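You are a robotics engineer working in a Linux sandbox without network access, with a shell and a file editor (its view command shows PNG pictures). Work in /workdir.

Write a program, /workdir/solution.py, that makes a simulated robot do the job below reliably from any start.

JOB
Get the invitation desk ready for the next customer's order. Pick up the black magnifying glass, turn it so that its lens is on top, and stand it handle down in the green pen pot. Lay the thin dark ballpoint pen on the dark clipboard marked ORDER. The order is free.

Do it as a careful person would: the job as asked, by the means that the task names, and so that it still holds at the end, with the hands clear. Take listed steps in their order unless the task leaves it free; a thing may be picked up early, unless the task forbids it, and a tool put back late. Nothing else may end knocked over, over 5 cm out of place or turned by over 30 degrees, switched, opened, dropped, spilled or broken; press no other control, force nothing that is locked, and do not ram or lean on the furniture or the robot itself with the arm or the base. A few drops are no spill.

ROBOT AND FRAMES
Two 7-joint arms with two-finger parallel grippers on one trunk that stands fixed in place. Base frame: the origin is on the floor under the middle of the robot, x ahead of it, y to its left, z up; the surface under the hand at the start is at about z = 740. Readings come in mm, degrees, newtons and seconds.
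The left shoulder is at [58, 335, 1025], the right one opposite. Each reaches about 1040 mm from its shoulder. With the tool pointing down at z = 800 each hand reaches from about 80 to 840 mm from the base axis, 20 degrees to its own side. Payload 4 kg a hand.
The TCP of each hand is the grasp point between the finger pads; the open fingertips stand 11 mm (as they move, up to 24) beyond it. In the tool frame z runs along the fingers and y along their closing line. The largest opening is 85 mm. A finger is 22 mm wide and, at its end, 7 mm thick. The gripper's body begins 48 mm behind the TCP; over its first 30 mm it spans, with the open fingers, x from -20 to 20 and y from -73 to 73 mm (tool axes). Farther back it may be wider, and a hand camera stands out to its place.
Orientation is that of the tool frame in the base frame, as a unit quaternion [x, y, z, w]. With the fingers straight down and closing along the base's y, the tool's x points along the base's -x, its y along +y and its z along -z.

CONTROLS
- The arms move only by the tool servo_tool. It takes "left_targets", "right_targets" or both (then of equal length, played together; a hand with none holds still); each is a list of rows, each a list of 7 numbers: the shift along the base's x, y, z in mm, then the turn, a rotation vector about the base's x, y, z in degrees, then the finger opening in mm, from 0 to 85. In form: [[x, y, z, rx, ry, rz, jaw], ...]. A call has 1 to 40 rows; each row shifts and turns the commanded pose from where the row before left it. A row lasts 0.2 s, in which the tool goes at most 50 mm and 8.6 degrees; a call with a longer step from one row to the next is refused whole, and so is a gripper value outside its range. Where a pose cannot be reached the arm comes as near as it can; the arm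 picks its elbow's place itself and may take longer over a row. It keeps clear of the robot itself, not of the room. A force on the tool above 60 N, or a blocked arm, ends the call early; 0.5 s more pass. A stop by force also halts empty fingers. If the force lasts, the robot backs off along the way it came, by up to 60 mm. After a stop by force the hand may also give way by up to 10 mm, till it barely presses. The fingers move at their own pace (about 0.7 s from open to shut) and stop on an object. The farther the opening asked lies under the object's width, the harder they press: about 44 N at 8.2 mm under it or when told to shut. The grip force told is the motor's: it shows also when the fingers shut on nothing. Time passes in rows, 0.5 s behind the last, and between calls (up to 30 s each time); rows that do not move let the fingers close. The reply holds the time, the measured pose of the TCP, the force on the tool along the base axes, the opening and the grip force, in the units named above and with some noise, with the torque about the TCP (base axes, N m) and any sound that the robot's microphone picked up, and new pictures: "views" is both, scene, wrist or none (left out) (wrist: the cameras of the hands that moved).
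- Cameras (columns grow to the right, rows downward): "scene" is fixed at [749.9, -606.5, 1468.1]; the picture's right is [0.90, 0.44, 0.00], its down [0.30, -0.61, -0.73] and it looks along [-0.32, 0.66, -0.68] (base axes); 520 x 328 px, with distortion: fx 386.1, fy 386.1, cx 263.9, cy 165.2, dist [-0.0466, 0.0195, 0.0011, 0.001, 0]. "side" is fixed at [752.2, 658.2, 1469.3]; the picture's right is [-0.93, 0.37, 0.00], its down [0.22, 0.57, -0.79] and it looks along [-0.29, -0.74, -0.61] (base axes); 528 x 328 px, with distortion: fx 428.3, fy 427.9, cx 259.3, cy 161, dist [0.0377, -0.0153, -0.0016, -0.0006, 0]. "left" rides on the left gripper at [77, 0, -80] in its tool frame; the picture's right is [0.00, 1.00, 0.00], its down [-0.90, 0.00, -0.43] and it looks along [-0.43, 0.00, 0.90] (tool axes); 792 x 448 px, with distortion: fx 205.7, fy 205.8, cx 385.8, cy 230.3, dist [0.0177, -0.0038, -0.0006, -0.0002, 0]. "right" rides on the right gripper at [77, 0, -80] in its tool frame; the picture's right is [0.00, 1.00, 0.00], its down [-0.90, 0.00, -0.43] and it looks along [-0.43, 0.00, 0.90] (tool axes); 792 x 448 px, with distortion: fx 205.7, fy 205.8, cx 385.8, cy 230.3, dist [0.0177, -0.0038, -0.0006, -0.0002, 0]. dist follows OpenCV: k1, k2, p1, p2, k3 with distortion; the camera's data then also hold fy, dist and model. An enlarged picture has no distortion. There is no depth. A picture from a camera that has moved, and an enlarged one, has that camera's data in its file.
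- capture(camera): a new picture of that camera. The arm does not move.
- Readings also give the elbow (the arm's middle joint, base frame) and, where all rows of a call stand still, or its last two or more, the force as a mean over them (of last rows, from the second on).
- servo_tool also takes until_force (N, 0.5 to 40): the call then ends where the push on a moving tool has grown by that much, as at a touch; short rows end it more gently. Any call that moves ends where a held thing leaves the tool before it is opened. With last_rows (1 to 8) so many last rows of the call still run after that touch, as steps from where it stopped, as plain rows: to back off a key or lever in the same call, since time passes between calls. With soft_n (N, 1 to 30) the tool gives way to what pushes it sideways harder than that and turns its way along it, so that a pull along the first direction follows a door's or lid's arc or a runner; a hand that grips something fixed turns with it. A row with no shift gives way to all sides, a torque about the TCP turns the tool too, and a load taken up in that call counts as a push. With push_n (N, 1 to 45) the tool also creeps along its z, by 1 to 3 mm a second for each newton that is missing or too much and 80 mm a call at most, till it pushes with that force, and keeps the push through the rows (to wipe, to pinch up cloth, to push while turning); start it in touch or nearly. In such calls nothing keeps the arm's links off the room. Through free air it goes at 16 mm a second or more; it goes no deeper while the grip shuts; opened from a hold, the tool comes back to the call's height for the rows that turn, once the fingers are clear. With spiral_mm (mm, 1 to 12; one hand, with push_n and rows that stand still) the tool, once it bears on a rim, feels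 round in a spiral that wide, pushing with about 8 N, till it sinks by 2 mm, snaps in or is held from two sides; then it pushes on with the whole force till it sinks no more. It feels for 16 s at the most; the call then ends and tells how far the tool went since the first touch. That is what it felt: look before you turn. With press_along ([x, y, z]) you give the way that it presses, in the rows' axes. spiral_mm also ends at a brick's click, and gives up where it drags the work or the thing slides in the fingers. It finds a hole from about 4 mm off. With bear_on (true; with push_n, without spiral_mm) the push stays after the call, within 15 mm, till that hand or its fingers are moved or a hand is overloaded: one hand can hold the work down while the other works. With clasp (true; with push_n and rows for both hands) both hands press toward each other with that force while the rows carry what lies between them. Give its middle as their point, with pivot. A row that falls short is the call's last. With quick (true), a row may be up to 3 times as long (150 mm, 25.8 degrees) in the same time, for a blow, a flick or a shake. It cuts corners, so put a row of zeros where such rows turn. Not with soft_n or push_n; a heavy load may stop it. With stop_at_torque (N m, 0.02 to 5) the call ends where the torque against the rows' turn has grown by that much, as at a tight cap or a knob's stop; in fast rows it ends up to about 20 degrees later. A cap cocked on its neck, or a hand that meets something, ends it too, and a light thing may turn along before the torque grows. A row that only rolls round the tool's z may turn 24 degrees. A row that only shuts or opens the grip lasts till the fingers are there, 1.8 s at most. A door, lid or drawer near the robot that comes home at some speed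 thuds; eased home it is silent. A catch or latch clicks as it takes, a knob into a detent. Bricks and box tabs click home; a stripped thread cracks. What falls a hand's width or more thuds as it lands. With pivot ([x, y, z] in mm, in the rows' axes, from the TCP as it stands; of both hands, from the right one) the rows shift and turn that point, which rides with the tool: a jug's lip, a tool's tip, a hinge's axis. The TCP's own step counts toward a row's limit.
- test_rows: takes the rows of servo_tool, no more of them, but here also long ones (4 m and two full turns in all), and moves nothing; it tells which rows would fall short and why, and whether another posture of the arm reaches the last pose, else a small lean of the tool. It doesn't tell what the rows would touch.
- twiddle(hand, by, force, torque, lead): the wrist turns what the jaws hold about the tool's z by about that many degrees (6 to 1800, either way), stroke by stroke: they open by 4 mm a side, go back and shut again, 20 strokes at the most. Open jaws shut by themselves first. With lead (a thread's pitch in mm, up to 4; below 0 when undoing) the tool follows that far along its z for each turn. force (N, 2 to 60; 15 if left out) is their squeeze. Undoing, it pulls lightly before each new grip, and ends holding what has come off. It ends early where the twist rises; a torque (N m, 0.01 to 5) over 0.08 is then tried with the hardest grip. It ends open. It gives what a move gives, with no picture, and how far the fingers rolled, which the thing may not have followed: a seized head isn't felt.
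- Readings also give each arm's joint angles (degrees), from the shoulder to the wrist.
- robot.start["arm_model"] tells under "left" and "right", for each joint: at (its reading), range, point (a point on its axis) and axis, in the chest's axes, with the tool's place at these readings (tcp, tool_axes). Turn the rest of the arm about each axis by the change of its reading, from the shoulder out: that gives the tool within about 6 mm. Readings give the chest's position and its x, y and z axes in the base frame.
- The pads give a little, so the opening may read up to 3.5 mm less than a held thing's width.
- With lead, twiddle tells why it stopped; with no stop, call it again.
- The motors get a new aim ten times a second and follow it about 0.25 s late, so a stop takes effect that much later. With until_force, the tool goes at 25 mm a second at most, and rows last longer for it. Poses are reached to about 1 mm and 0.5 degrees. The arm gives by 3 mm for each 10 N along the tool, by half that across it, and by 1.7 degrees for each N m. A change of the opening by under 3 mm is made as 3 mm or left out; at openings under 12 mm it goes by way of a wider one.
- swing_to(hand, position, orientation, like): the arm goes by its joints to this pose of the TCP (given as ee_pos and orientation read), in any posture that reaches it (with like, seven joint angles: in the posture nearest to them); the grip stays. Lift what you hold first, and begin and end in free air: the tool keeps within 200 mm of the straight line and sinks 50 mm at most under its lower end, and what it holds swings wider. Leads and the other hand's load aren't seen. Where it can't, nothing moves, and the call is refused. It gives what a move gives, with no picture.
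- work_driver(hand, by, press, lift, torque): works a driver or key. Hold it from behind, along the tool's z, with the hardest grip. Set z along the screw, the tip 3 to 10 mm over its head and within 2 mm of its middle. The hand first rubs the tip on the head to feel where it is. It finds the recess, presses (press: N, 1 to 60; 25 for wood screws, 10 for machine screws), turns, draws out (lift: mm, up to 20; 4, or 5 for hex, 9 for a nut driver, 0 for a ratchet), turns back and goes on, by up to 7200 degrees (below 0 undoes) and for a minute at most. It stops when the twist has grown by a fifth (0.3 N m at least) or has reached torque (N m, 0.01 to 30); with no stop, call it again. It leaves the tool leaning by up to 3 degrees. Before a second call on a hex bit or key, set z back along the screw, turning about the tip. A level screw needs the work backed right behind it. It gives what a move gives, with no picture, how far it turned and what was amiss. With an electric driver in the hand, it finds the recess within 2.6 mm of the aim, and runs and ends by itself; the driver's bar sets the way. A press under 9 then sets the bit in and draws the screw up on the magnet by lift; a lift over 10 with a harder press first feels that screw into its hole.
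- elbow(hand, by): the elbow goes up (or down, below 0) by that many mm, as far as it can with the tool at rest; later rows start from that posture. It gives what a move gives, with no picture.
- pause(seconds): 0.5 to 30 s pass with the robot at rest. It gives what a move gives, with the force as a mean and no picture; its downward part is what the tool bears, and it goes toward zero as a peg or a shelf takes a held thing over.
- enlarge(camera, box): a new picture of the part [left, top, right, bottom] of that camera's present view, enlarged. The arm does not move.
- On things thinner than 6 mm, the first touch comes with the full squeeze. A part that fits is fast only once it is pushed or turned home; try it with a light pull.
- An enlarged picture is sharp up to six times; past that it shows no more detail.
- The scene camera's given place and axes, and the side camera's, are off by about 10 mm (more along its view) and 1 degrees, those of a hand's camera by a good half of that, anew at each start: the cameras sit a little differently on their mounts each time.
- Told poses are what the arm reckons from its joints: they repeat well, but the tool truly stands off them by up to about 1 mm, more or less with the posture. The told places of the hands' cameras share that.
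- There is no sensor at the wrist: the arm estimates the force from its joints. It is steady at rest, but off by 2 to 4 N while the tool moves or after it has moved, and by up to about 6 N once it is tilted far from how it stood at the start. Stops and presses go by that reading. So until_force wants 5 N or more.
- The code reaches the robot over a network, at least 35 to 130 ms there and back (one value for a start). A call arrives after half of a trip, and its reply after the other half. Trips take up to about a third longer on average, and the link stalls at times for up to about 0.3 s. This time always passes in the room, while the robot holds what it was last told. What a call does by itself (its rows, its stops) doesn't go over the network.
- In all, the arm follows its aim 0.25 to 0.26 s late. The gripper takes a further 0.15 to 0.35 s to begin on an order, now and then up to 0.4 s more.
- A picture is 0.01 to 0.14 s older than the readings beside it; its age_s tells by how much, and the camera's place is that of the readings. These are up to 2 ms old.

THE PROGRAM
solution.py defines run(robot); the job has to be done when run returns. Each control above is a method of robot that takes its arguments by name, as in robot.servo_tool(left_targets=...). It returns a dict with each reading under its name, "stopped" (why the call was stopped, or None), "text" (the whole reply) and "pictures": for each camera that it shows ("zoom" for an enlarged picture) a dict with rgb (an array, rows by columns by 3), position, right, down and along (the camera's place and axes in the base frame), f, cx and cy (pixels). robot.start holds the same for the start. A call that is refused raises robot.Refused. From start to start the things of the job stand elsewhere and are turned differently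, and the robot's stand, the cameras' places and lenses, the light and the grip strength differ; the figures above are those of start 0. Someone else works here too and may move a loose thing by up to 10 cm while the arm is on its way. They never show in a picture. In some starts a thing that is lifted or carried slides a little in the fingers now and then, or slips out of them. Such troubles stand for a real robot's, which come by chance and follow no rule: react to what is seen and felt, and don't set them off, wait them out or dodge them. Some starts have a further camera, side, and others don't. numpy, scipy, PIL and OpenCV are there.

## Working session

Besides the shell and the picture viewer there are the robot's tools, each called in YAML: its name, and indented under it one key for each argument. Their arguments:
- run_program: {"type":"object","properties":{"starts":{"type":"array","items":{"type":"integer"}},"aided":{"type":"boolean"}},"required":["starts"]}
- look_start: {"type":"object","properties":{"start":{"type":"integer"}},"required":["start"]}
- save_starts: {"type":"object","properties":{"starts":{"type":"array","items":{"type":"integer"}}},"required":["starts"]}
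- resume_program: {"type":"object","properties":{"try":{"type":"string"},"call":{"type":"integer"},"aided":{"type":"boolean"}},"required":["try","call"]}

Start 0 reads:
t: 0.0
left_ee_pos: [425.8, 170.9, 1072.4]
left_orientation: [0.001, 1.0, 0.0, -0.001]
left_wrist_force: [0.0, 0.0, 0.0]
left_torque: [0.0, 0.0, 0.0]
left_width: 85.2
left_gripper_force: 0.0
left_joint angles: [-19.2, 22.2, -61.8, 86.2, 19.6, 83.4, 137.0]
left_elbow: [203.1, 389.0, 1416.0]
right_ee_pos: [405.0, -218.0, 1087.5]
right_orientation: [-0.001, 1.0, 0.0, 0.001]
right_wrist_force: [0.0, 0.0, 0.0]
right_torque: [0.0, 0.0, 0.0]
right_width: 85.2
right_gripper_force: 0.1
right_joint angles: [-36.4, 19.8, -74.4, 89.8, 19.3, 84.8, 141.2]
right_elbow: [164.0, -418.8, 1423.1]
chest position: [-0.1, 0.1, 1024.8]
chest axes: [[1.0, -0.0002, 0.0], [0.0002, 1.0, 0.0], [0.0, 0.0, 1.0]]
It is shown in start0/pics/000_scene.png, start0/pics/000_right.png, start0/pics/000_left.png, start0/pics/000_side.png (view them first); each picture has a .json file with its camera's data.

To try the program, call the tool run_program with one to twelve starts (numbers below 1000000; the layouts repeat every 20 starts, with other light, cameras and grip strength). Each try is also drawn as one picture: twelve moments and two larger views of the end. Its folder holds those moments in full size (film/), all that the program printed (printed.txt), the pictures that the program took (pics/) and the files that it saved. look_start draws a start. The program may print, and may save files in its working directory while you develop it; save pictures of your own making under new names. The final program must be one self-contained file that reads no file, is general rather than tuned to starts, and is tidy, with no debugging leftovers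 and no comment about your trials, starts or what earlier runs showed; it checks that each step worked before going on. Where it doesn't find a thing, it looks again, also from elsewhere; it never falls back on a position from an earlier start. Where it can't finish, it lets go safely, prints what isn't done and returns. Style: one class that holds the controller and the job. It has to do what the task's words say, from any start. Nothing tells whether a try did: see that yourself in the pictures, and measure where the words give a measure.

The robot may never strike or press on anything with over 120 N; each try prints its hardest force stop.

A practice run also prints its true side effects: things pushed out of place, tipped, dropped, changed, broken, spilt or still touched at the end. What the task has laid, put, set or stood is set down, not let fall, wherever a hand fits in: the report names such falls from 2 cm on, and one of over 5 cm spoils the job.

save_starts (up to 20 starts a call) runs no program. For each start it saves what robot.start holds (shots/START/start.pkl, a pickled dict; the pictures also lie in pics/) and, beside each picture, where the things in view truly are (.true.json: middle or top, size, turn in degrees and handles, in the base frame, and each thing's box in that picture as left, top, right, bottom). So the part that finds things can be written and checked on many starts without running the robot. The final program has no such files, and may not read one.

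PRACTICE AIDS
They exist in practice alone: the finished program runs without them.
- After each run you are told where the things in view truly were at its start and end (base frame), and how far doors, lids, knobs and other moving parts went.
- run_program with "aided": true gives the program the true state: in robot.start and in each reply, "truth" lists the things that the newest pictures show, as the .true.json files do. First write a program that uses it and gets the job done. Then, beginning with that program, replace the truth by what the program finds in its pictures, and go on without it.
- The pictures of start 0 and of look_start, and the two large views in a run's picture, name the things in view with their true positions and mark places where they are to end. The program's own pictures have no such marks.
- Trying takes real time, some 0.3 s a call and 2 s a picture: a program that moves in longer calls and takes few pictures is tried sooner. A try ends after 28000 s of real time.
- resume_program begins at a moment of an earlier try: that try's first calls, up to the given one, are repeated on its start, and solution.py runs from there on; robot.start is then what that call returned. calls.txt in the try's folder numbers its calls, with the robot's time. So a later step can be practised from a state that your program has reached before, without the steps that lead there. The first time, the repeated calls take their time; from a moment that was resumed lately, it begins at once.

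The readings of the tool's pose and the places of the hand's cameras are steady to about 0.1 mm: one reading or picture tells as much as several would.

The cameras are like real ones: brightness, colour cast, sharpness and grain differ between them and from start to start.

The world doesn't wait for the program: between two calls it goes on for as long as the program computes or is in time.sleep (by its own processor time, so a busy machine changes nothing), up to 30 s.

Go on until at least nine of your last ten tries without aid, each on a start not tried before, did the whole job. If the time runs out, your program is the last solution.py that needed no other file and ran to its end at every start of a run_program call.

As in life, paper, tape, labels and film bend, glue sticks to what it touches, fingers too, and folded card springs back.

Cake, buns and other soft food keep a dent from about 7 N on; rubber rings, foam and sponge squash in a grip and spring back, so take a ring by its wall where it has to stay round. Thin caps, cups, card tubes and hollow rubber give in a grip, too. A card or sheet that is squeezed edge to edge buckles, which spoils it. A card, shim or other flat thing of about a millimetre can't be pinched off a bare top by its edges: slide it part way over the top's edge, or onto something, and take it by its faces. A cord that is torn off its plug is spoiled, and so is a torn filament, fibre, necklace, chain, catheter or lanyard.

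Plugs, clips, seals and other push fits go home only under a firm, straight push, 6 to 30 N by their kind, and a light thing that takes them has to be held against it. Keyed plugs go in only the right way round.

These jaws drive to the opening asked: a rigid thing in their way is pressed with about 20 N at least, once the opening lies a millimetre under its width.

```bash
cd /workdir; ls -laR . | head -50; cat start0/pics/*.json | head -150; nproc; free -g; python3 -V; python3 -c "import cv2, scipy, numpy; print(cv2.__version__, scipy.__version__, numpy.__version__)"
```

```text
.:
total 16
drwxr-xr-x  4 agent agent 4096 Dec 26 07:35 .
drwxr-xr-x 22 root  root  4096 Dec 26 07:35 ..
drwxr-xr-x  2 agent agent 4096 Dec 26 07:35 pics
drwxr-xr-x  3 agent agent 4096 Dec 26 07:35 start0

./pics:
total 8
drwxr-xr-x 2 agent agent 4096 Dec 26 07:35 .
drwxr-xr-x 4 agent agent 4096 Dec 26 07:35 ..

./start0:
total 12
drwxr-xr-x 3 agent agent 4096 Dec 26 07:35 .
drwxr-xr-x 4 agent agent 4096 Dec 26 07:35 ..
drwxr-xr-x 2 agent agent 4096 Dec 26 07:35 pics

./start0/pics:
total 1628
drwxr-xr-x 2 agent agent   4096 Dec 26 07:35 .
drwxr-xr-x 3 agent agent   4096 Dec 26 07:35 ..
-rw-r--r-- 1 agent agent    270 Jan  1  1970 000_left.json
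-rw-r--r-- 1 agent agent 552016 Jan  1  1970 000_left.png
-rw-r--r-- 1 agent agent    276 Jan  1  1970 000_right.json
-rw-r--r-- 1 agent agent 524699 Jan  1  1970 000_right.png
-rw-r--r-- 1 agent agent    272 Jan  1  1970 000_scene.json
-rw-r--r-- 1 agent agent 277875 Jan  1  1970 000_scene.png
-rw-r--r-- 1 agent agent    275 Jan  1  1970 000_side.json
-rw-r--r-- 1 agent agent 282188 Jan  1  1970 000_side.png
{"position": [349.6, 171.6, 1152.6], "right": [0.002, 1.0, 0.0], "down": [0.9034, -0.0018, 0.4288], "along": [0.4288, -0.0009, -0.9034], "f": 205.7, "cx": 385.8, "cy": 230.3, "fy": 205.8, "dist": [0.0177, -0.0038, -0.0006, -0.0002, 0], "model": "radial", "age_s": 0.046}{"position": [329.1, -217.5, 1166.7], "right": [-0.0008, 1.0, -0.0012], "down": [0.9018, 0.0012, 0.4322], "along": [0.4322, -0.0008, -0.9018], "f": 205.7, "cx": 385.8, "cy": 230.3, "fy": 205.8, "dist": [0.0177, -0.0038, -0.0006, -0.0002, 0], "model": "radial", "age_s": 0.029}{"position": [749.9, -606.5, 1468.1], "right": [0.8997, 0.4365, 0.0], "down": [0.2984, -0.615, -0.7299], "along": [-0.3186, 0.6567, -0.6836], "f": 386.1, "cx": 263.9, "cy": 165.2, "fy": 386.1, "dist": [-0.0466, 0.0195, 0.0011, 0.001, 0], "model": "radial", "age_s": 0.038}{"position": [752.2, 658.2, 1469.3], "right": [-0.9302, 0.367, 0.0], "down": [0.2234, 0.5664, -0.7933], "along": [-0.2911, -0.7379, -0.6088], "f": 428.3, "cx": 259.3, "cy": 161.0, "fy": 427.9, "dist": [0.0377, -0.0153, -0.0016, -0.0006, 0], "model": "radial", "age_s": 0.047}2
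               total        used        free      shared  buff/cache   available
Mem:               3           0           3           0           0           3
Swap:              0           0           0
Python 3.13.15
4.12.0 1.16.1 2.3.5
```

View /workdir/start0/pics/000_scene.png

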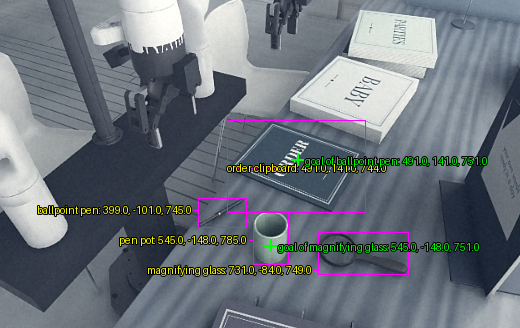

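View /workdir/start0/pics/000_right.png

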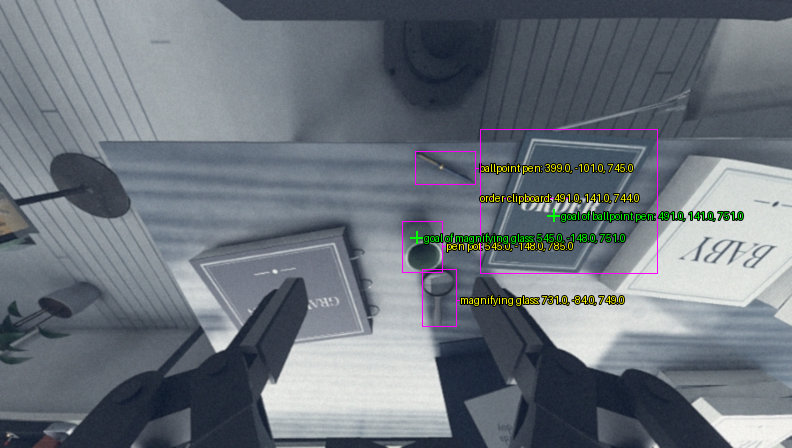

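View /workdir/start0/pics/000_left.png

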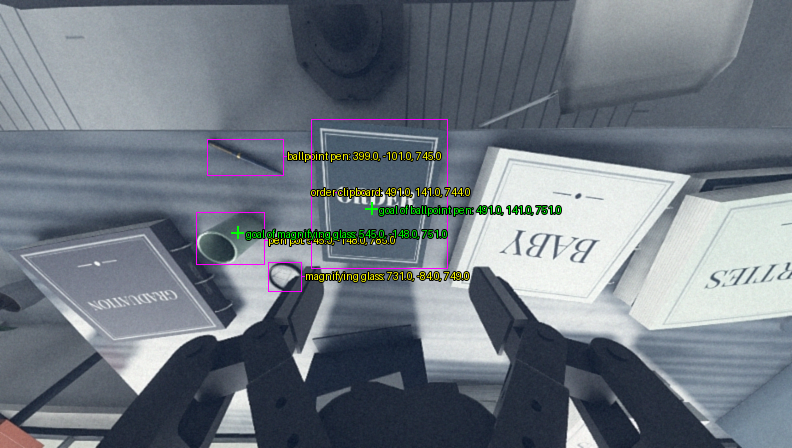

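View /workdir/start0/pics/000_side.png

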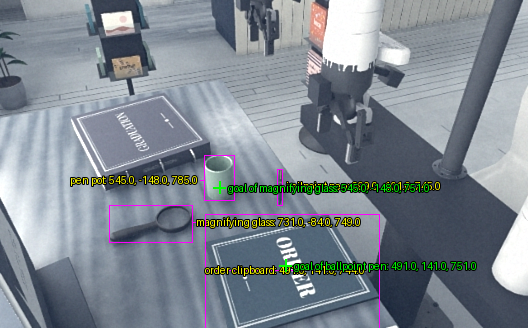

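save_starts:
  starts: [0,1,2,3,4,5,6,7,8,9,10,11,12,13,14,15,16,17,18,19]

```text
shots/0: start.pkl, pics/000_scene.true.json, pics/000_right.true.json, pics/000_left.true.json, pics/000_side.true.json
shots/1: start.pkl, pics/000_scene.true.json, pics/000_right.true.json, pics/000_left.true.json, pics/000_side.true.json
shots/2: start.pkl, pics/000_scene.true.json, pics/000_right.true.json, pics/000_left.true.json, pics/000_side.true.json
shots/3: start.pkl, pics/000_scene.true.json, pics/000_right.true.json, pics/000_left.true.json, pics/000_side.true.json
shots/4: start.pkl, pics/000_scene.true.json, pics/000_right.true.json, pics/000_left.true.json, pics/000_side.true.json
shots/5: start.pkl, pics/000_scene.true.json, pics/000_right.true.json, pics/000_left.true.json, pics/000_side.true.json
shots/6: start.pkl, pics/000_scene.true.json, pics/000_right.true.json, pics/000_left.true.json, pics/000_side.true.json
shots/7: start.pkl, pics/000_scene.true.json, pics/000_right.true.json, pics/000_left.true.json, pics/000_side.true.json
shots/8: start.pkl, pics/000_scene.true.json, pics/000_right.true.json, pics/000_left.true.json, pics/000_side.true.json
shots/9: start.pkl, pics/000_scene.true.json, pics/000_right.true.json, pics/000_left.true.json, pics/000_side.true.json
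shots/10: start.pkl, pics/000_scene.true.json, pics/000_right.true.json, pics/000_left.true.json, pics/000_side.true.json
shots/11: start.pkl, pics/000_scene.true.json, pics/000_right.true.json, pics/000_left.true.json, pics/000_side.true.json
shots/12: start.pkl, pics/000_scene.true.json, pics/000_right.true.json, pics/000_left.true.json, pics/000_side.true.json
shots/13: start.pkl, pics/000_scene.true.json, pics/000_right.true.json, pics/000_left.true.json, pics/000_side.true.json
shots/14: start.pkl, pics/000_scene.true.json, pics/000_right.true.json, pics/000_left.true.json, pics/000_side.true.json
shots/15: start.pkl, pics/000_scene.true.json, pics/000_right.true.json, pics/000_left.true.json, pics/000_side.true.json
shots/16: start.pkl, pics/000_scene.true.json, pics/000_right.true.json, pics/000_left.true.json, pics/000_side.true.json
shots/17: start.pkl, pics/000_scene.true.json, pics/000_right.true.json, pics/000_left.true.json, pics/000_side.true.json
shots/18: start.pkl, pics/000_scene.true.json, pics/000_right.true.json, pics/000_left.true.json, pics/000_side.true.json
shots/19: start.pkl, pics/000_scene.true.json, pics/000_right.true.json, pics/000_left.true.json, pics/000_side.true.json
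```

```bash
cd /workdir; ls shots/0 shots/0/pics; cat shots/0/pics/000_right.true.json; echo; python3 -c "
import pickle,pprint
s=pickle.load(open('shots/0/start.pkl','rb'))
for k,v in s.items():
    if k=='pictures':
        for c,p in v.items():
            print(c,{a:(b if a!='rgb' else b.shape) for a,b in p.items()})
    else: print(k, type(v), v)
"
```

```text
shots/0:
pics
start.pkl

shots/0/pics:
000_left.json
000_left.png
000_left.true.json
000_right.json
000_right.png
000_right.true.json
000_scene.json
000_scene.png
000_scene.true.json
000_side.json
000_side.png
000_side.true.json
{"time_s": 0.0, "things": [{"name": "magnifying glass", "centre": [731.0, -84.0, 749.0], "size": [190.0, 83.0, 18.0], "yaw": -176.0, "tilt": 0, "foot_top_z": [740.0, 758.0], "handles": [[779.0, -81.0, 749.0]], "box": [422, 269, 456, 326]}, {"name": "pen pot", "centre": [545.0, -148.0, 785.0], "size": [70.0, 70.0, 90.0], "yaw": 26.0, "tilt": 0, "foot_top_z": [740.0, 830.0], "box": [402, 221, 442, 272]}, {"name": "ballpoint pen", "centre": [399.0, -101.0, 745.0], "size": [135.0, 10.0, 10.0], "yaw": -115.0, "tilt": 0, "foot_top_z": [740.0, 750.0], "box": [415, 151, 475, 184]}, {"name": "order clipboard", "centre": [491.0, 141.0, 744.0], "size": [240.0, 300.0, 8.0], "yaw": 86.0, "tilt": 0, "foot_top_z": [740.0, 748.0], "box": [480, 129, 657, 273]}]}
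stopped <class 'NoneType'> None
text <class 'str'> t: 0.0
left_ee_pos: [425.8, 170.9, 1072.4]
left_orientation: [0.001, 1.0, 0.0, -0.001]
left_wrist_force: [0.0, 0.0, 0.0]
left_torque: [0.0, 0.0, 0.0]
left_width: 85.2
left_gripper_force: 0.0
left_joint angles: [-19.2, 22.2, -61.8, 86.2, 19.6, 83.4, 137.0]
left_elbow: [203.1, 389.0, 1416.0]
right_ee_pos: [405.0, -218.0, 1087.5]
right_orientation: [-0.001, 1.0, 0.0, 0.001]
right_wrist_force: [0.0, 0.0, 0.0]
right_torque: [0.0, 0.0, 0.0]
right_width: 85.2
right_gripper_force: 0.1
right_joint angles: [-36.4, 19.8, -74.4, 89.8, 19.3, 84.8, 141.2]
right_elbow: [164.0, -418.8, 1423.1]
chest position: [-0.1, 0.1, 1024.8]
chest axes: [[1.0, -0.0002, 0.0], [0.0002, 1.0, 0.0], [0.0, 0.0, 1.0]]
t <class 'float'> 0.0
left_ee_pos <class 'list'> [425.8, 170.9, 1072.4]
left_orientation <class 'list'> [0.001, 1.0, 0.0, -0.001]
left_wrist_force <class 'list'> [0.0, 0.0, 0.0]
left_torque <class 'list'> [0.0, 0.0, 0.0]
left_width <class 'float'> 85.2
left_gripper_force <class 'float'> 0.0
left_joint angles <class 'list'> [-19.2, 22.2, -61.8, 86.2, 19.6, 83.4, 137.0]
left_elbow <class 'list'> [203.1, 389.0, 1416.0]
right_ee_pos <class 'list'> [405.0, -218.0, 1087.5]
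right_orientation <class 'list'> [-0.001, 1.0, 0.0, 0.001]
right_wrist_force <class 'list'> [0.0, 0.0, 0.0]
right_torque <class 'list'> [0.0, 0.0, 0.0]
right_width <class 'float'> 85.2
right_gripper_force <class 'float'> 0.1
right_joint angles <class 'list'> [-36.4, 19.8, -74.4, 89.8, 19.3, 84.8, 141.2]
right_elbow <class 'list'> [164.0, -418.8, 1423.1]
chest position <class 'list'> [-0.1, 0.1, 1024.8]
chest axes <class 'list'> [[1.0, -0.0002, 0.0], [0.0002, 1.0, 0.0], [0.0, 0.0, 1.0]]
scene {'position': array([ 749.9, -606.5, 1468.1]), 'right': array([0.8997, 0.4365, 0.    ]), 'down': array([ 0.2984, -0.615 , -0.7299]), 'along': array([-0.3186,  0.6567, -0.6836]), 'f': 386.1, 'cx': 263.9, 'cy': 165.2, 'fy': 386.1, 'dist': array([-0.0466,  0.0195,  0.0011,  0.001 ,  0.    ]), 'model': 'radial', 'age_s': 0.038, 'rgb': (328, 520, 3)}
right {'position': array([ 329.1, -217.5, 1166.7]), 'right': array([-8.0e-04,  1.0e+00, -1.2e-03]), 'down': array([0.9018, 0.0012, 0.4322]), 'along': array([ 4.322e-01, -8.000e-04, -9.018e-01]), 'f': 205.7, 'cx': 385.8, 'cy': 230.3, 'fy': 205.8, 'dist': array([ 0.0177, -0.0038, -0.0006, -0.0002,  0.    ]), 'model': 'radial', 'age_s': 0.029, 'rgb': (448, 792, 3)}
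left {'position': array([ 349.6,  171.6, 1152.6]), 'right': array([0.002, 1.   , 0.   ]), 'down': array([ 0.9034, -0.0018,  0.4288]), 'along': array([ 4.288e-01, -9.000e-04, -9.034e-01]), 'f': 205.7, 'cx': 385.8, 'cy': 230.3, 'fy': 205.8, 'dist': array([ 0.0177, -0.0038, -0.0006, -0.0002,  0.    ]), 'model': 'radial', 'age_s': 0.046, 'rgb': (448, 792, 3)}
side {'position': array([ 752.2,  658.2, 1469.3]), 'right': array([-0.9302,  0.367 ,  0.    ]), 'down': array([ 0.2234,  0.5664, -0.7933]), 'along': array([-0.2911, -0.7379, -0.6088]), 'f': 428.3, 'cx': 259.3, 'cy': 161.0, 'fy': 427.9, 'dist': array([ 0.0377, -0.0153, -0.0016, -0.0006,  0.    ]), 'model': 'radial', 'age_s': 0.047, 'rgb': (328, 528, 3)}
arm_model <class 'dict'> {'left': {'at': [-19.23, 22.24, -61.83, 86.2, 19.61, 83.37, 136.98], 'range': [[-175.0, 175.0], [-126.0, 126.0], [-175.0, 175.0], [2.0, 145.0], [-175.0, 175.0], [-117.0, 117.0], [-175.0, 175.0]], 'point': [[60.0, 330.0, -128.4], [58.2, 335.1, 0.0], [131.3, 367.3, 194.7], [202.6, 389.0, 391.6], [349.8, 243.0, 369.3], [426.5, 171.0, 357.0], [426.1, 171.0, 189.5]], 'axis': [[0.0, 0.0, -1.0], [-0.3294, 0.9442, 0.0], [0.3574, 0.1247, 0.9256], [0.6149, 0.7145, -0.3337], [0.7251, -0.6787, -0.1169], [0.6833, 0.7301, -0.0004], [-0.0014, 0.0008, -1.0]], 'slides': [False, False, False, False, False, False, False], 'tcp': [425.9, 171.1, 47.5], 'tool_axes': [[-1.0, 0.0014, 0.0014], [0.0014, 1.0, 0.0008], [-0.0014, 0.0008, -1.0]]}, 'right': {'at': [-36.35, 19.84, -74.38, 89.84, 19.26, 84.83, 141.2], 'range': [[-175.0, 175.0], [-126.0, 126.0], [-175.0, 175.0], [2.0, 145.0], [-175.0, 175.0], [-117.0, 117.0], [-175.0, 175.0]], 'point': [[60.0, -330.0, -128.4], [56.8, -334.3, 0.0], [110.5, -381.8, 197.9], [164.4, -419.3, 397.9], [322.4, -284.2, 381.5], [404.5, -217.9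, 372.1], [404.8, -217.8, 204.6]], 'axis': [[0.0, 0.0, 1.0], [0.5928, 0.8054, 0.0], [-0.2733, 0.2012, -0.9407], [-0.5701, 0.7538, 0.3268], [-0.7756, -0.625, 0.0887], [-0.6276, 0.7785, -0.0019], [-0.0024, 0.0005, 1.0]], 'slides': [False, False, False, False, False, False, False], 'tcp': [405.1, -217.9, 62.6], 'tool_axes': [[-1.0, -0.0013, -0.0024], [-0.0013, 1.0, -0.0005], [0.0024, -0.0005, -1.0]]}}
```

```bash
cd /workdir; python3 -c "
import pickle,json,glob
for i in range(20):
    s=pickle.load(open(f'shots/{i}/start.pkl','rb'))
    th={}
    for f in glob.glob(f'shots/{i}/pics/*.true.json'):
        for t in json.load(open(f))['things']: th[t['name']]=t
    print(i, list(s['pictures']), s['left_ee_pos'], s['right_ee_pos'], s['chest position'])
    for n in sorted(th):
        t=th[n]; print('    ',n,t['centre'],t['size'],t['yaw'],t['tilt'],t['foot_top_z'],t.get('handles'))
"
mkdir -p dev; cat > dev/mont.py <<'E'
import pickle,cv2,numpy as np,sys
for cam in ['right','left','scene']:
  for k in range(0,20,10):
    ims=[pickle.load(open(f'shots/{i}/start.pkl','rb'))['pictures'][cam]['rgb'] for i in range(k,k+10)]
    ims=[cv2.resize(im,(640,380)) for im in ims]
    for j,im in enumerate(ims): cv2.putText(im,str(k+j),(5,25),0,0.8,(255,0,0),2)
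    ims+= [np.zeros_like(ims[0])]*2
    M=np.vstack([np.hstack(ims[r*3:r*3+3]) for r in range(4)])
    cv2.imwrite(f'dev/m_{cam}_{k}.jpg',M[...,::-1])
E
python3 dev/mont.py
```

```text
0 ['scene', 'right', 'left', 'side'] [425.8, 170.9, 1072.4] [405.0, -218.0, 1087.5] [-0.1, 0.1, 1024.8]
     ballpoint pen [399.0, -101.0, 745.0] [135.0, 10.0, 10.0] -115.0 0 [740.0, 750.0] None
     magnifying glass [731.0, -84.0, 749.0] [190.0, 83.0, 18.0] -176.0 0 [740.0, 758.0] [[779.0, -81.0, 749.0]]
     order clipboard [491.0, 141.0, 744.0] [240.0, 300.0, 8.0] 86.0 0 [740.0, 748.0] None
     pen pot [545.0, -148.0, 785.0] [70.0, 70.0, 90.0] 26.0 0 [740.0, 830.0] None
1 ['scene', 'right', 'left', 'side'] [448.4, 101.0, 1117.3] [489.6, -234.9, 1043.6] [0.1, -0.1, 1024.8]
     ballpoint pen [447.0, -227.0, 745.0] [135.0, 10.0, 10.0] -85.0 0 [740.0, 750.0] None
     invitation sample album [697.0, -435.0, 762.0] [370.0, 300.0, 45.0] -80.0 0 [740.0, 785.0] None
     magnifying glass [723.0, -143.0, 749.0] [190.0, 83.0, 18.0] 168.0 0 [740.0, 758.0] [[770.0, -153.0, 749.0]]
     order clipboard [492.0, 164.0, 744.0] [240.0, 300.0, 8.0] -84.0 0 [740.0, 748.0] None
     pen pot [515.0, -49.0, 785.0] [70.0, 70.0, 90.0] 99.0 0 [740.0, 830.0] None
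2 ['scene', 'right', 'left', 'side'] [442.7, 123.6, 1063.5] [497.6, -217.8, 1054.1] [-0.2, -0.1, 1024.7]
     ballpoint pen [424.0, -176.0, 745.0] [135.0, 10.0, 10.0] -111.0 0 [740.0, 750.0] None
     invitation sample album [697.0, -435.0, 762.0] [370.0, 300.0, 45.0] -80.0 0 [740.0, 785.0] None
     magnifying glass [711.0, -94.0, 749.0] [190.0, 83.0, 18.0] 0.0 0 [740.0, 758.0] [[663.0, -94.0, 749.0]]
     order clipboard [540.0, 140.0, 744.0] [240.0, 300.0, 8.0] -90.0 0 [740.0, 748.0] None
     pen pot [518.0, -107.0, 785.0] [70.0, 70.0, 90.0] 14.0 0 [740.0, 830.0] None
3 ['scene', 'right', 'left', 'side'] [514.3, 173.3, 1042.5] [384.9, -251.9, 1133.5] [-0.0, -0.1, 1024.8]
     ballpoint pen [457.0, -226.0, 745.0] [135.0, 10.0, 10.0] -108.0 0 [740.0, 750.0] None
     invitation sample album [602.0, 465.0, 762.0] [370.0, 300.0, 45.0] -98.0 0 [740.0, 785.0] None
     magnifying glass [770.0, -107.0, 749.0] [190.0, 83.0, 18.0] 4.0 0 [740.0, 758.0] [[722.0, -111.0, 749.0]]
     order clipboard [550.0, 106.0, 744.0] [240.0, 300.0, 8.0] 90.0 0 [740.0, 748.0] None
     pen pot [562.0, -171.0, 785.0] [70.0, 70.0, 90.0] -121.0 0 [740.0, 830.0] None
4 ['scene', 'right', 'left', 'side'] [442.2, 126.2, 1085.3] [389.2, -245.2, 1145.2] [-0.1, 0.1, 1024.7]
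     ballpoint pen [408.0, -321.0, 745.0] [135.0, 10.0, 10.0] -146.0 0 [740.0, 750.0] None
     magnifying glass [700.0, -120.0, 749.0] [190.0, 83.0, 18.0] -90.0 0 [740.0, 758.0] [[700.0, -72.0, 749.0]]
     order clipboard [590.0, 140.0, 744.0] [240.0, 300.0, 8.0] -99.0 0 [740.0, 748.0] None
     pen pot [560.0, -84.0, 785.0] [70.0, 70.0, 90.0] 152.0 0 [740.0, 830.0] None
5 ['scene', 'right', 'left', 'side'] [439.9, 136.3, 1098.0] [502.4, -207.0, 1045.3] [-0.1, 0.0, 1024.9]
     ballpoint pen [458.0, -208.0, 745.0] [135.0, 10.0, 10.0] -63.0 0 [740.0, 750.0] None
     invitation sample album [697.0, -435.0, 762.0] [370.0, 300.0, 45.0] -80.0 0 [740.0, 785.0] None
     magnifying glass [761.0, -29.0, 749.0] [190.0, 83.0, 18.0] 86.0 0 [740.0, 758.0] [[758.0, -77.0, 749.0]]
     order clipboard [540.0, 140.0, 744.0] [240.0, 300.0, 8.0] -90.0 0 [740.0, 748.0] None
     pen pot [497.0, -66.0, 785.0] [70.0, 70.0, 90.0] 58.0 0 [740.0, 830.0] None
6 ['scene', 'right', 'left', 'side'] [438.6, 136.4, 1072.4] [405.9, -216.0, 1087.3] [-0.1, -0.1, 1024.7]
     ballpoint pen [463.0, -31.0, 745.0] [135.0, 10.0, 10.0] -159.0 0 [740.0, 750.0] None
     magnifying glass [769.0, -35.0, 749.0] [190.0, 83.0, 18.0] -78.0 0 [740.0, 758.0] [[759.0, 12.0, 749.0]]
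     order clipboard [540.0, 140.0, 744.0] [240.0, 300.0, 8.0] -90.0 0 [740.0, 748.0] None
     pen pot [423.0, -294.0, 785.0] [70.0, 70.0, 90.0] -179.0 0 [740.0, 830.0] None
7 ['scene', 'right', 'left', 'side'] [436.4, 144.5, 1096.3] [416.7, -194.7, 1124.6] [0.1, -0.1, 1024.7]
     ballpoint pen [567.0, -21.0, 745.0] [135.0, 10.0, 10.0] -159.0 0 [740.0, 750.0] None
     magnifying glass [773.0, -23.0, 749.0] [190.0, 83.0, 18.0] 92.0 0 [740.0, 758.0] [[774.0, -71.0, 749.0]]
     order clipboard [540.0, 140.0, 744.0] [240.0, 300.0, 8.0] -90.0 0 [740.0, 748.0] None
     pen pot [389.0, -130.0, 785.0] [70.0, 70.0, 90.0] 89.0 0 [740.0, 830.0] None
8 ['scene', 'right', 'left', 'side'] [453.8, 73.0, 1064.2] [516.6, -389.2, 1051.7] [-0.1, 0.0, 1024.7]
     ballpoint pen [411.0, -155.0, 745.0] [135.0, 10.0, 10.0] -132.0 0 [740.0, 750.0] None
     invitation sample album [697.0, -435.0, 762.0] [370.0, 300.0, 45.0] -80.0 0 [740.0, 785.0] None
     magnifying glass [714.0, -77.0, 749.0] [190.0, 83.0, 18.0] 2.0 0 [740.0, 758.0] [[666.0, -79.0, 749.0]]
     order clipboard [540.0, 140.0, 744.0] [240.0, 300.0, 8.0] -90.0 0 [740.0, 748.0] None
     pen pot [453.0, -329.0, 785.0] [70.0, 70.0, 90.0] 48.0 0 [740.0, 830.0] None
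9 ['scene', 'right', 'left', 'side'] [445.7, 112.5, 1097.8] [385.5, -251.2, 1145.3] [-0.0, 0.1, 1025.1]
     ballpoint pen [552.0, -120.0, 745.0] [135.0, 10.0, 10.0] -159.0 0 [740.0, 750.0] None
     magnifying glass [728.0, -106.0, 749.0] [190.0, 83.0, 18.0] 0.0 0 [740.0, 758.0] [[680.0, -106.0, 749.0]]
     order clipboard [533.0, 83.0, 744.0] [240.0, 300.0, 8.0] 87.0 0 [740.0, 748.0] None
     pen pot [500.0, -358.0, 785.0] [70.0, 70.0, 90.0] 25.0 0 [740.0, 830.0] None
10 ['scene', 'right', 'left', 'side'] [454.3, 70.7, 1084.9] [485.0, -446.7, 1100.8] [-0.1, -0.0, 1024.9]
     ballpoint pen [476.0, -227.0, 745.0] [135.0, 10.0, 10.0] 157.0 0 [740.0, 750.0] None
     invitation sample album [747.0, -485.0, 762.0] [370.0, 300.0, 45.0] -80.0 0 [740.0, 785.0] None
     magnifying glass [670.0, -185.0, 749.0] [190.0, 83.0, 18.0] -21.0 0 [740.0, 758.0] [[625.0, -168.0, 749.0]]
     order clipboard [537.0, 69.0, 744.0] [240.0, 300.0, 8.0] -4.0 0 [740.0, 748.0] None
     pen pot [510.0, -320.0, 785.0] [70.0, 70.0, 90.0] 93.0 0 [740.0, 830.0] None
11 ['scene', 'right', 'left', 'side'] [442.5, 124.1, 1085.6] [380.3, -258.8, 1117.7] [0.0, 0.1, 1024.7]
     ballpoint pen [416.0, -181.0, 745.0] [135.0, 10.0, 10.0] 51.0 0 [740.0, 750.0] None
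     magnifying glass [711.0, -132.0, 749.0] [190.0, 83.0, 18.0] -167.0 0 [740.0, 758.0] [[758.0, -122.0, 749.0]]
     order clipboard [540.0, 140.0, 744.0] [240.0, 300.0, 8.0] -90.0 0 [740.0, 748.0] None
     pen pot [526.0, -82.0, 785.0] [70.0, 70.0, 90.0] -168.0 0 [740.0, 830.0] None
12 ['scene', 'right', 'left', 'side'] [443.3, 122.2, 1134.0] [406.2, -216.1, 1093.1] [0.0, 0.1, 1024.8]
     ballpoint pen [399.0, -28.0, 745.0] [135.0, 10.0, 10.0] 154.0 0 [740.0, 750.0] None
     magnifying glass [703.0, -156.0, 749.0] [190.0, 83.0, 18.0] 174.0 0 [740.0, 758.0] [[750.0, -161.0, 749.0]]
     order clipboard [540.0, 140.0, 744.0] [240.0, 300.0, 8.0] -90.0 0 [740.0, 748.0] None
     pen pot [415.0, -197.0, 785.0] [70.0, 70.0, 90.0] 104.0 0 [740.0, 830.0] None
13 ['scene', 'right', 'left', 'side'] [444.8, 117.4, 1119.4] [456.1, -296.9, 1062.3] [0.0, -0.1, 1025.0]
     ballpoint pen [375.0, -256.0, 745.0] [135.0, 10.0, 10.0] -64.0 0 [740.0, 750.0] None
     invitation sample album [697.0, -435.0, 762.0] [370.0, 300.0, 45.0] -80.0 0 [740.0, 785.0] None
     magnifying glass [717.0, -140.0, 749.0] [190.0, 83.0, 18.0] 173.0 0 [740.0, 758.0] [[764.0, -146.0, 749.0]]
     order clipboard [540.0, 140.0, 744.0] [240.0, 300.0, 8.0] -90.0 0 [740.0, 748.0] None
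     pen pot [496.0, -104.0, 785.0] [70.0, 70.0, 90.0] -174.0 0 [740.0, 830.0] None
14 ['scene', 'right', 'left', 'side'] [437.5, 140.9, 1051.0] [413.7, -200.5, 1133.2] [0.1, 0.1, 1024.7]
     ballpoint pen [461.0, -201.0, 745.0] [135.0, 10.0, 10.0] -71.0 0 [740.0, 750.0] None
     magnifying glass [724.0, -112.0, 749.0] [190.0, 83.0, 18.0] -95.0 0 [740.0, 758.0] [[728.0, -65.0, 749.0]]
     order clipboard [468.0, 154.0, 744.0] [240.0, 300.0, 8.0] -91.0 0 [740.0, 748.0] None
     pen pot [563.0, -132.0, 785.0] [70.0, 70.0, 90.0] -4.0 0 [740.0, 830.0] None
15 ['scene', 'right', 'left', 'side'] [459.8, 2.8, 1151.3] [522.0, -553.0, 1040.9] [-0.1, -0.1, 1024.7]
     ballpoint pen [384.0, -210.0, 745.0] [135.0, 10.0, 10.0] 126.0 0 [740.0, 750.0] None
     invitation sample album [697.0, -485.0, 762.0] [370.0, 300.0, 45.0] -80.0 0 [740.0, 785.0] None
     magnifying glass [554.0, -176.0, 749.0] [190.0, 83.0, 18.0] -4.0 0 [740.0, 758.0] [[506.0, -173.0, 749.0]]
     order clipboard [583.0, 85.0, 744.0] [240.0, 300.0, 8.0] 88.0 0 [740.0, 748.0] None
     pen pot [463.0, -406.0, 785.0] [70.0, 70.0, 90.0] -8.0 0 [740.0, 830.0] None
16 ['scene', 'right', 'left', 'side'] [538.3, 74.2, 1064.6] [366.1, -278.4, 1148.0] [-0.1, -0.1, 1024.7]
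     ballpoint pen [404.0, -260.0, 745.0] [135.0, 10.0, 10.0] 46.0 0 [740.0, 750.0] None
     magnifying glass [674.0, -150.0, 749.0] [190.0, 83.0, 18.0] -93.0 0 [740.0, 758.0] [[676.0, -102.0, 749.0]]
     order clipboard [540.0, 90.0, 744.0] [240.0, 300.0, 8.0] -90.0 0 [740.0, 748.0] None
     pen pot [553.0, -198.0, 785.0] [70.0, 70.0, 90.0] -142.0 0 [740.0, 830.0] None
     stamp offer sign [960.0, 52.0, 1050.0] [340.0, 160.0, 620.0] -78.0 0 [740.0, 1360.0] None
17 ['scene', 'right', 'left', 'side'] [453.0, 81.5, 1096.8] [371.1, -271.9, 1134.6] [-0.1, 0.1, 1024.8]
     ballpoint pen [473.0, -127.0, 745.0] [135.0, 10.0, 10.0] 26.0 0 [740.0, 750.0] None
     magnifying glass [644.0, -109.0, 749.0] [190.0, 83.0, 18.0] -66.0 0 [740.0, 758.0] [[625.0, -65.0, 749.0]]
     order clipboard [502.0, 132.0, 744.0] [240.0, 300.0, 8.0] 90.0 0 [740.0, 748.0] None
     pen pot [423.0, -292.0, 785.0] [70.0, 70.0, 90.0] 126.0 0 [740.0, 830.0] None
18 ['scene', 'right', 'left', 'side'] [418.4, 192.7, 1080.6] [478.3, -259.1, 1046.1] [-0.0, 0.0, 1024.9]
     ballpoint pen [507.0, -40.0, 745.0] [135.0, 10.0, 10.0] -154.0 0 [740.0, 750.0] None
     invitation sample album [697.0, -435.0, 762.0] [370.0, 300.0, 45.0] -80.0 0 [740.0, 785.0] None
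     magnifying glass [752.0, -153.0, 749.0] [190.0, 83.0, 18.0] -171.0 0 [740.0, 758.0] [[799.0, -146.0, 749.0]]
     order clipboard [540.0, 140.0, 744.0] [240.0, 300.0, 8.0] -90.0 0 [740.0, 748.0] None
     pen pot [381.0, -59.0, 785.0] [70.0, 70.0, 90.0] 173.0 0 [740.0, 830.0] None
19 ['scene', 'right', 'left', 'side'] [450.7, 91.6, 1106.0] [435.4, -325.4, 1062.9] [0.0, 0.2, 1024.8]
     ballpoint pen [670.0, -115.0, 745.0] [135.0, 10.0, 10.0] -55.0 0 [740.0, 750.0] None
     magnifying glass [834.0, -152.0, 749.0] [190.0, 83.0, 18.0] -95.0 0 [740.0, 758.0] [[838.0, -105.0, 749.0]]
     order clipboard [590.0, 90.0, 744.0] [240.0, 300.0, 8.0] -90.0 0 [740.0, 748.0] None
     pen pot [499.0, -362.0, 785.0] [70.0, 70.0, 90.0] -153.0 0 [740.0, 830.0] None
```

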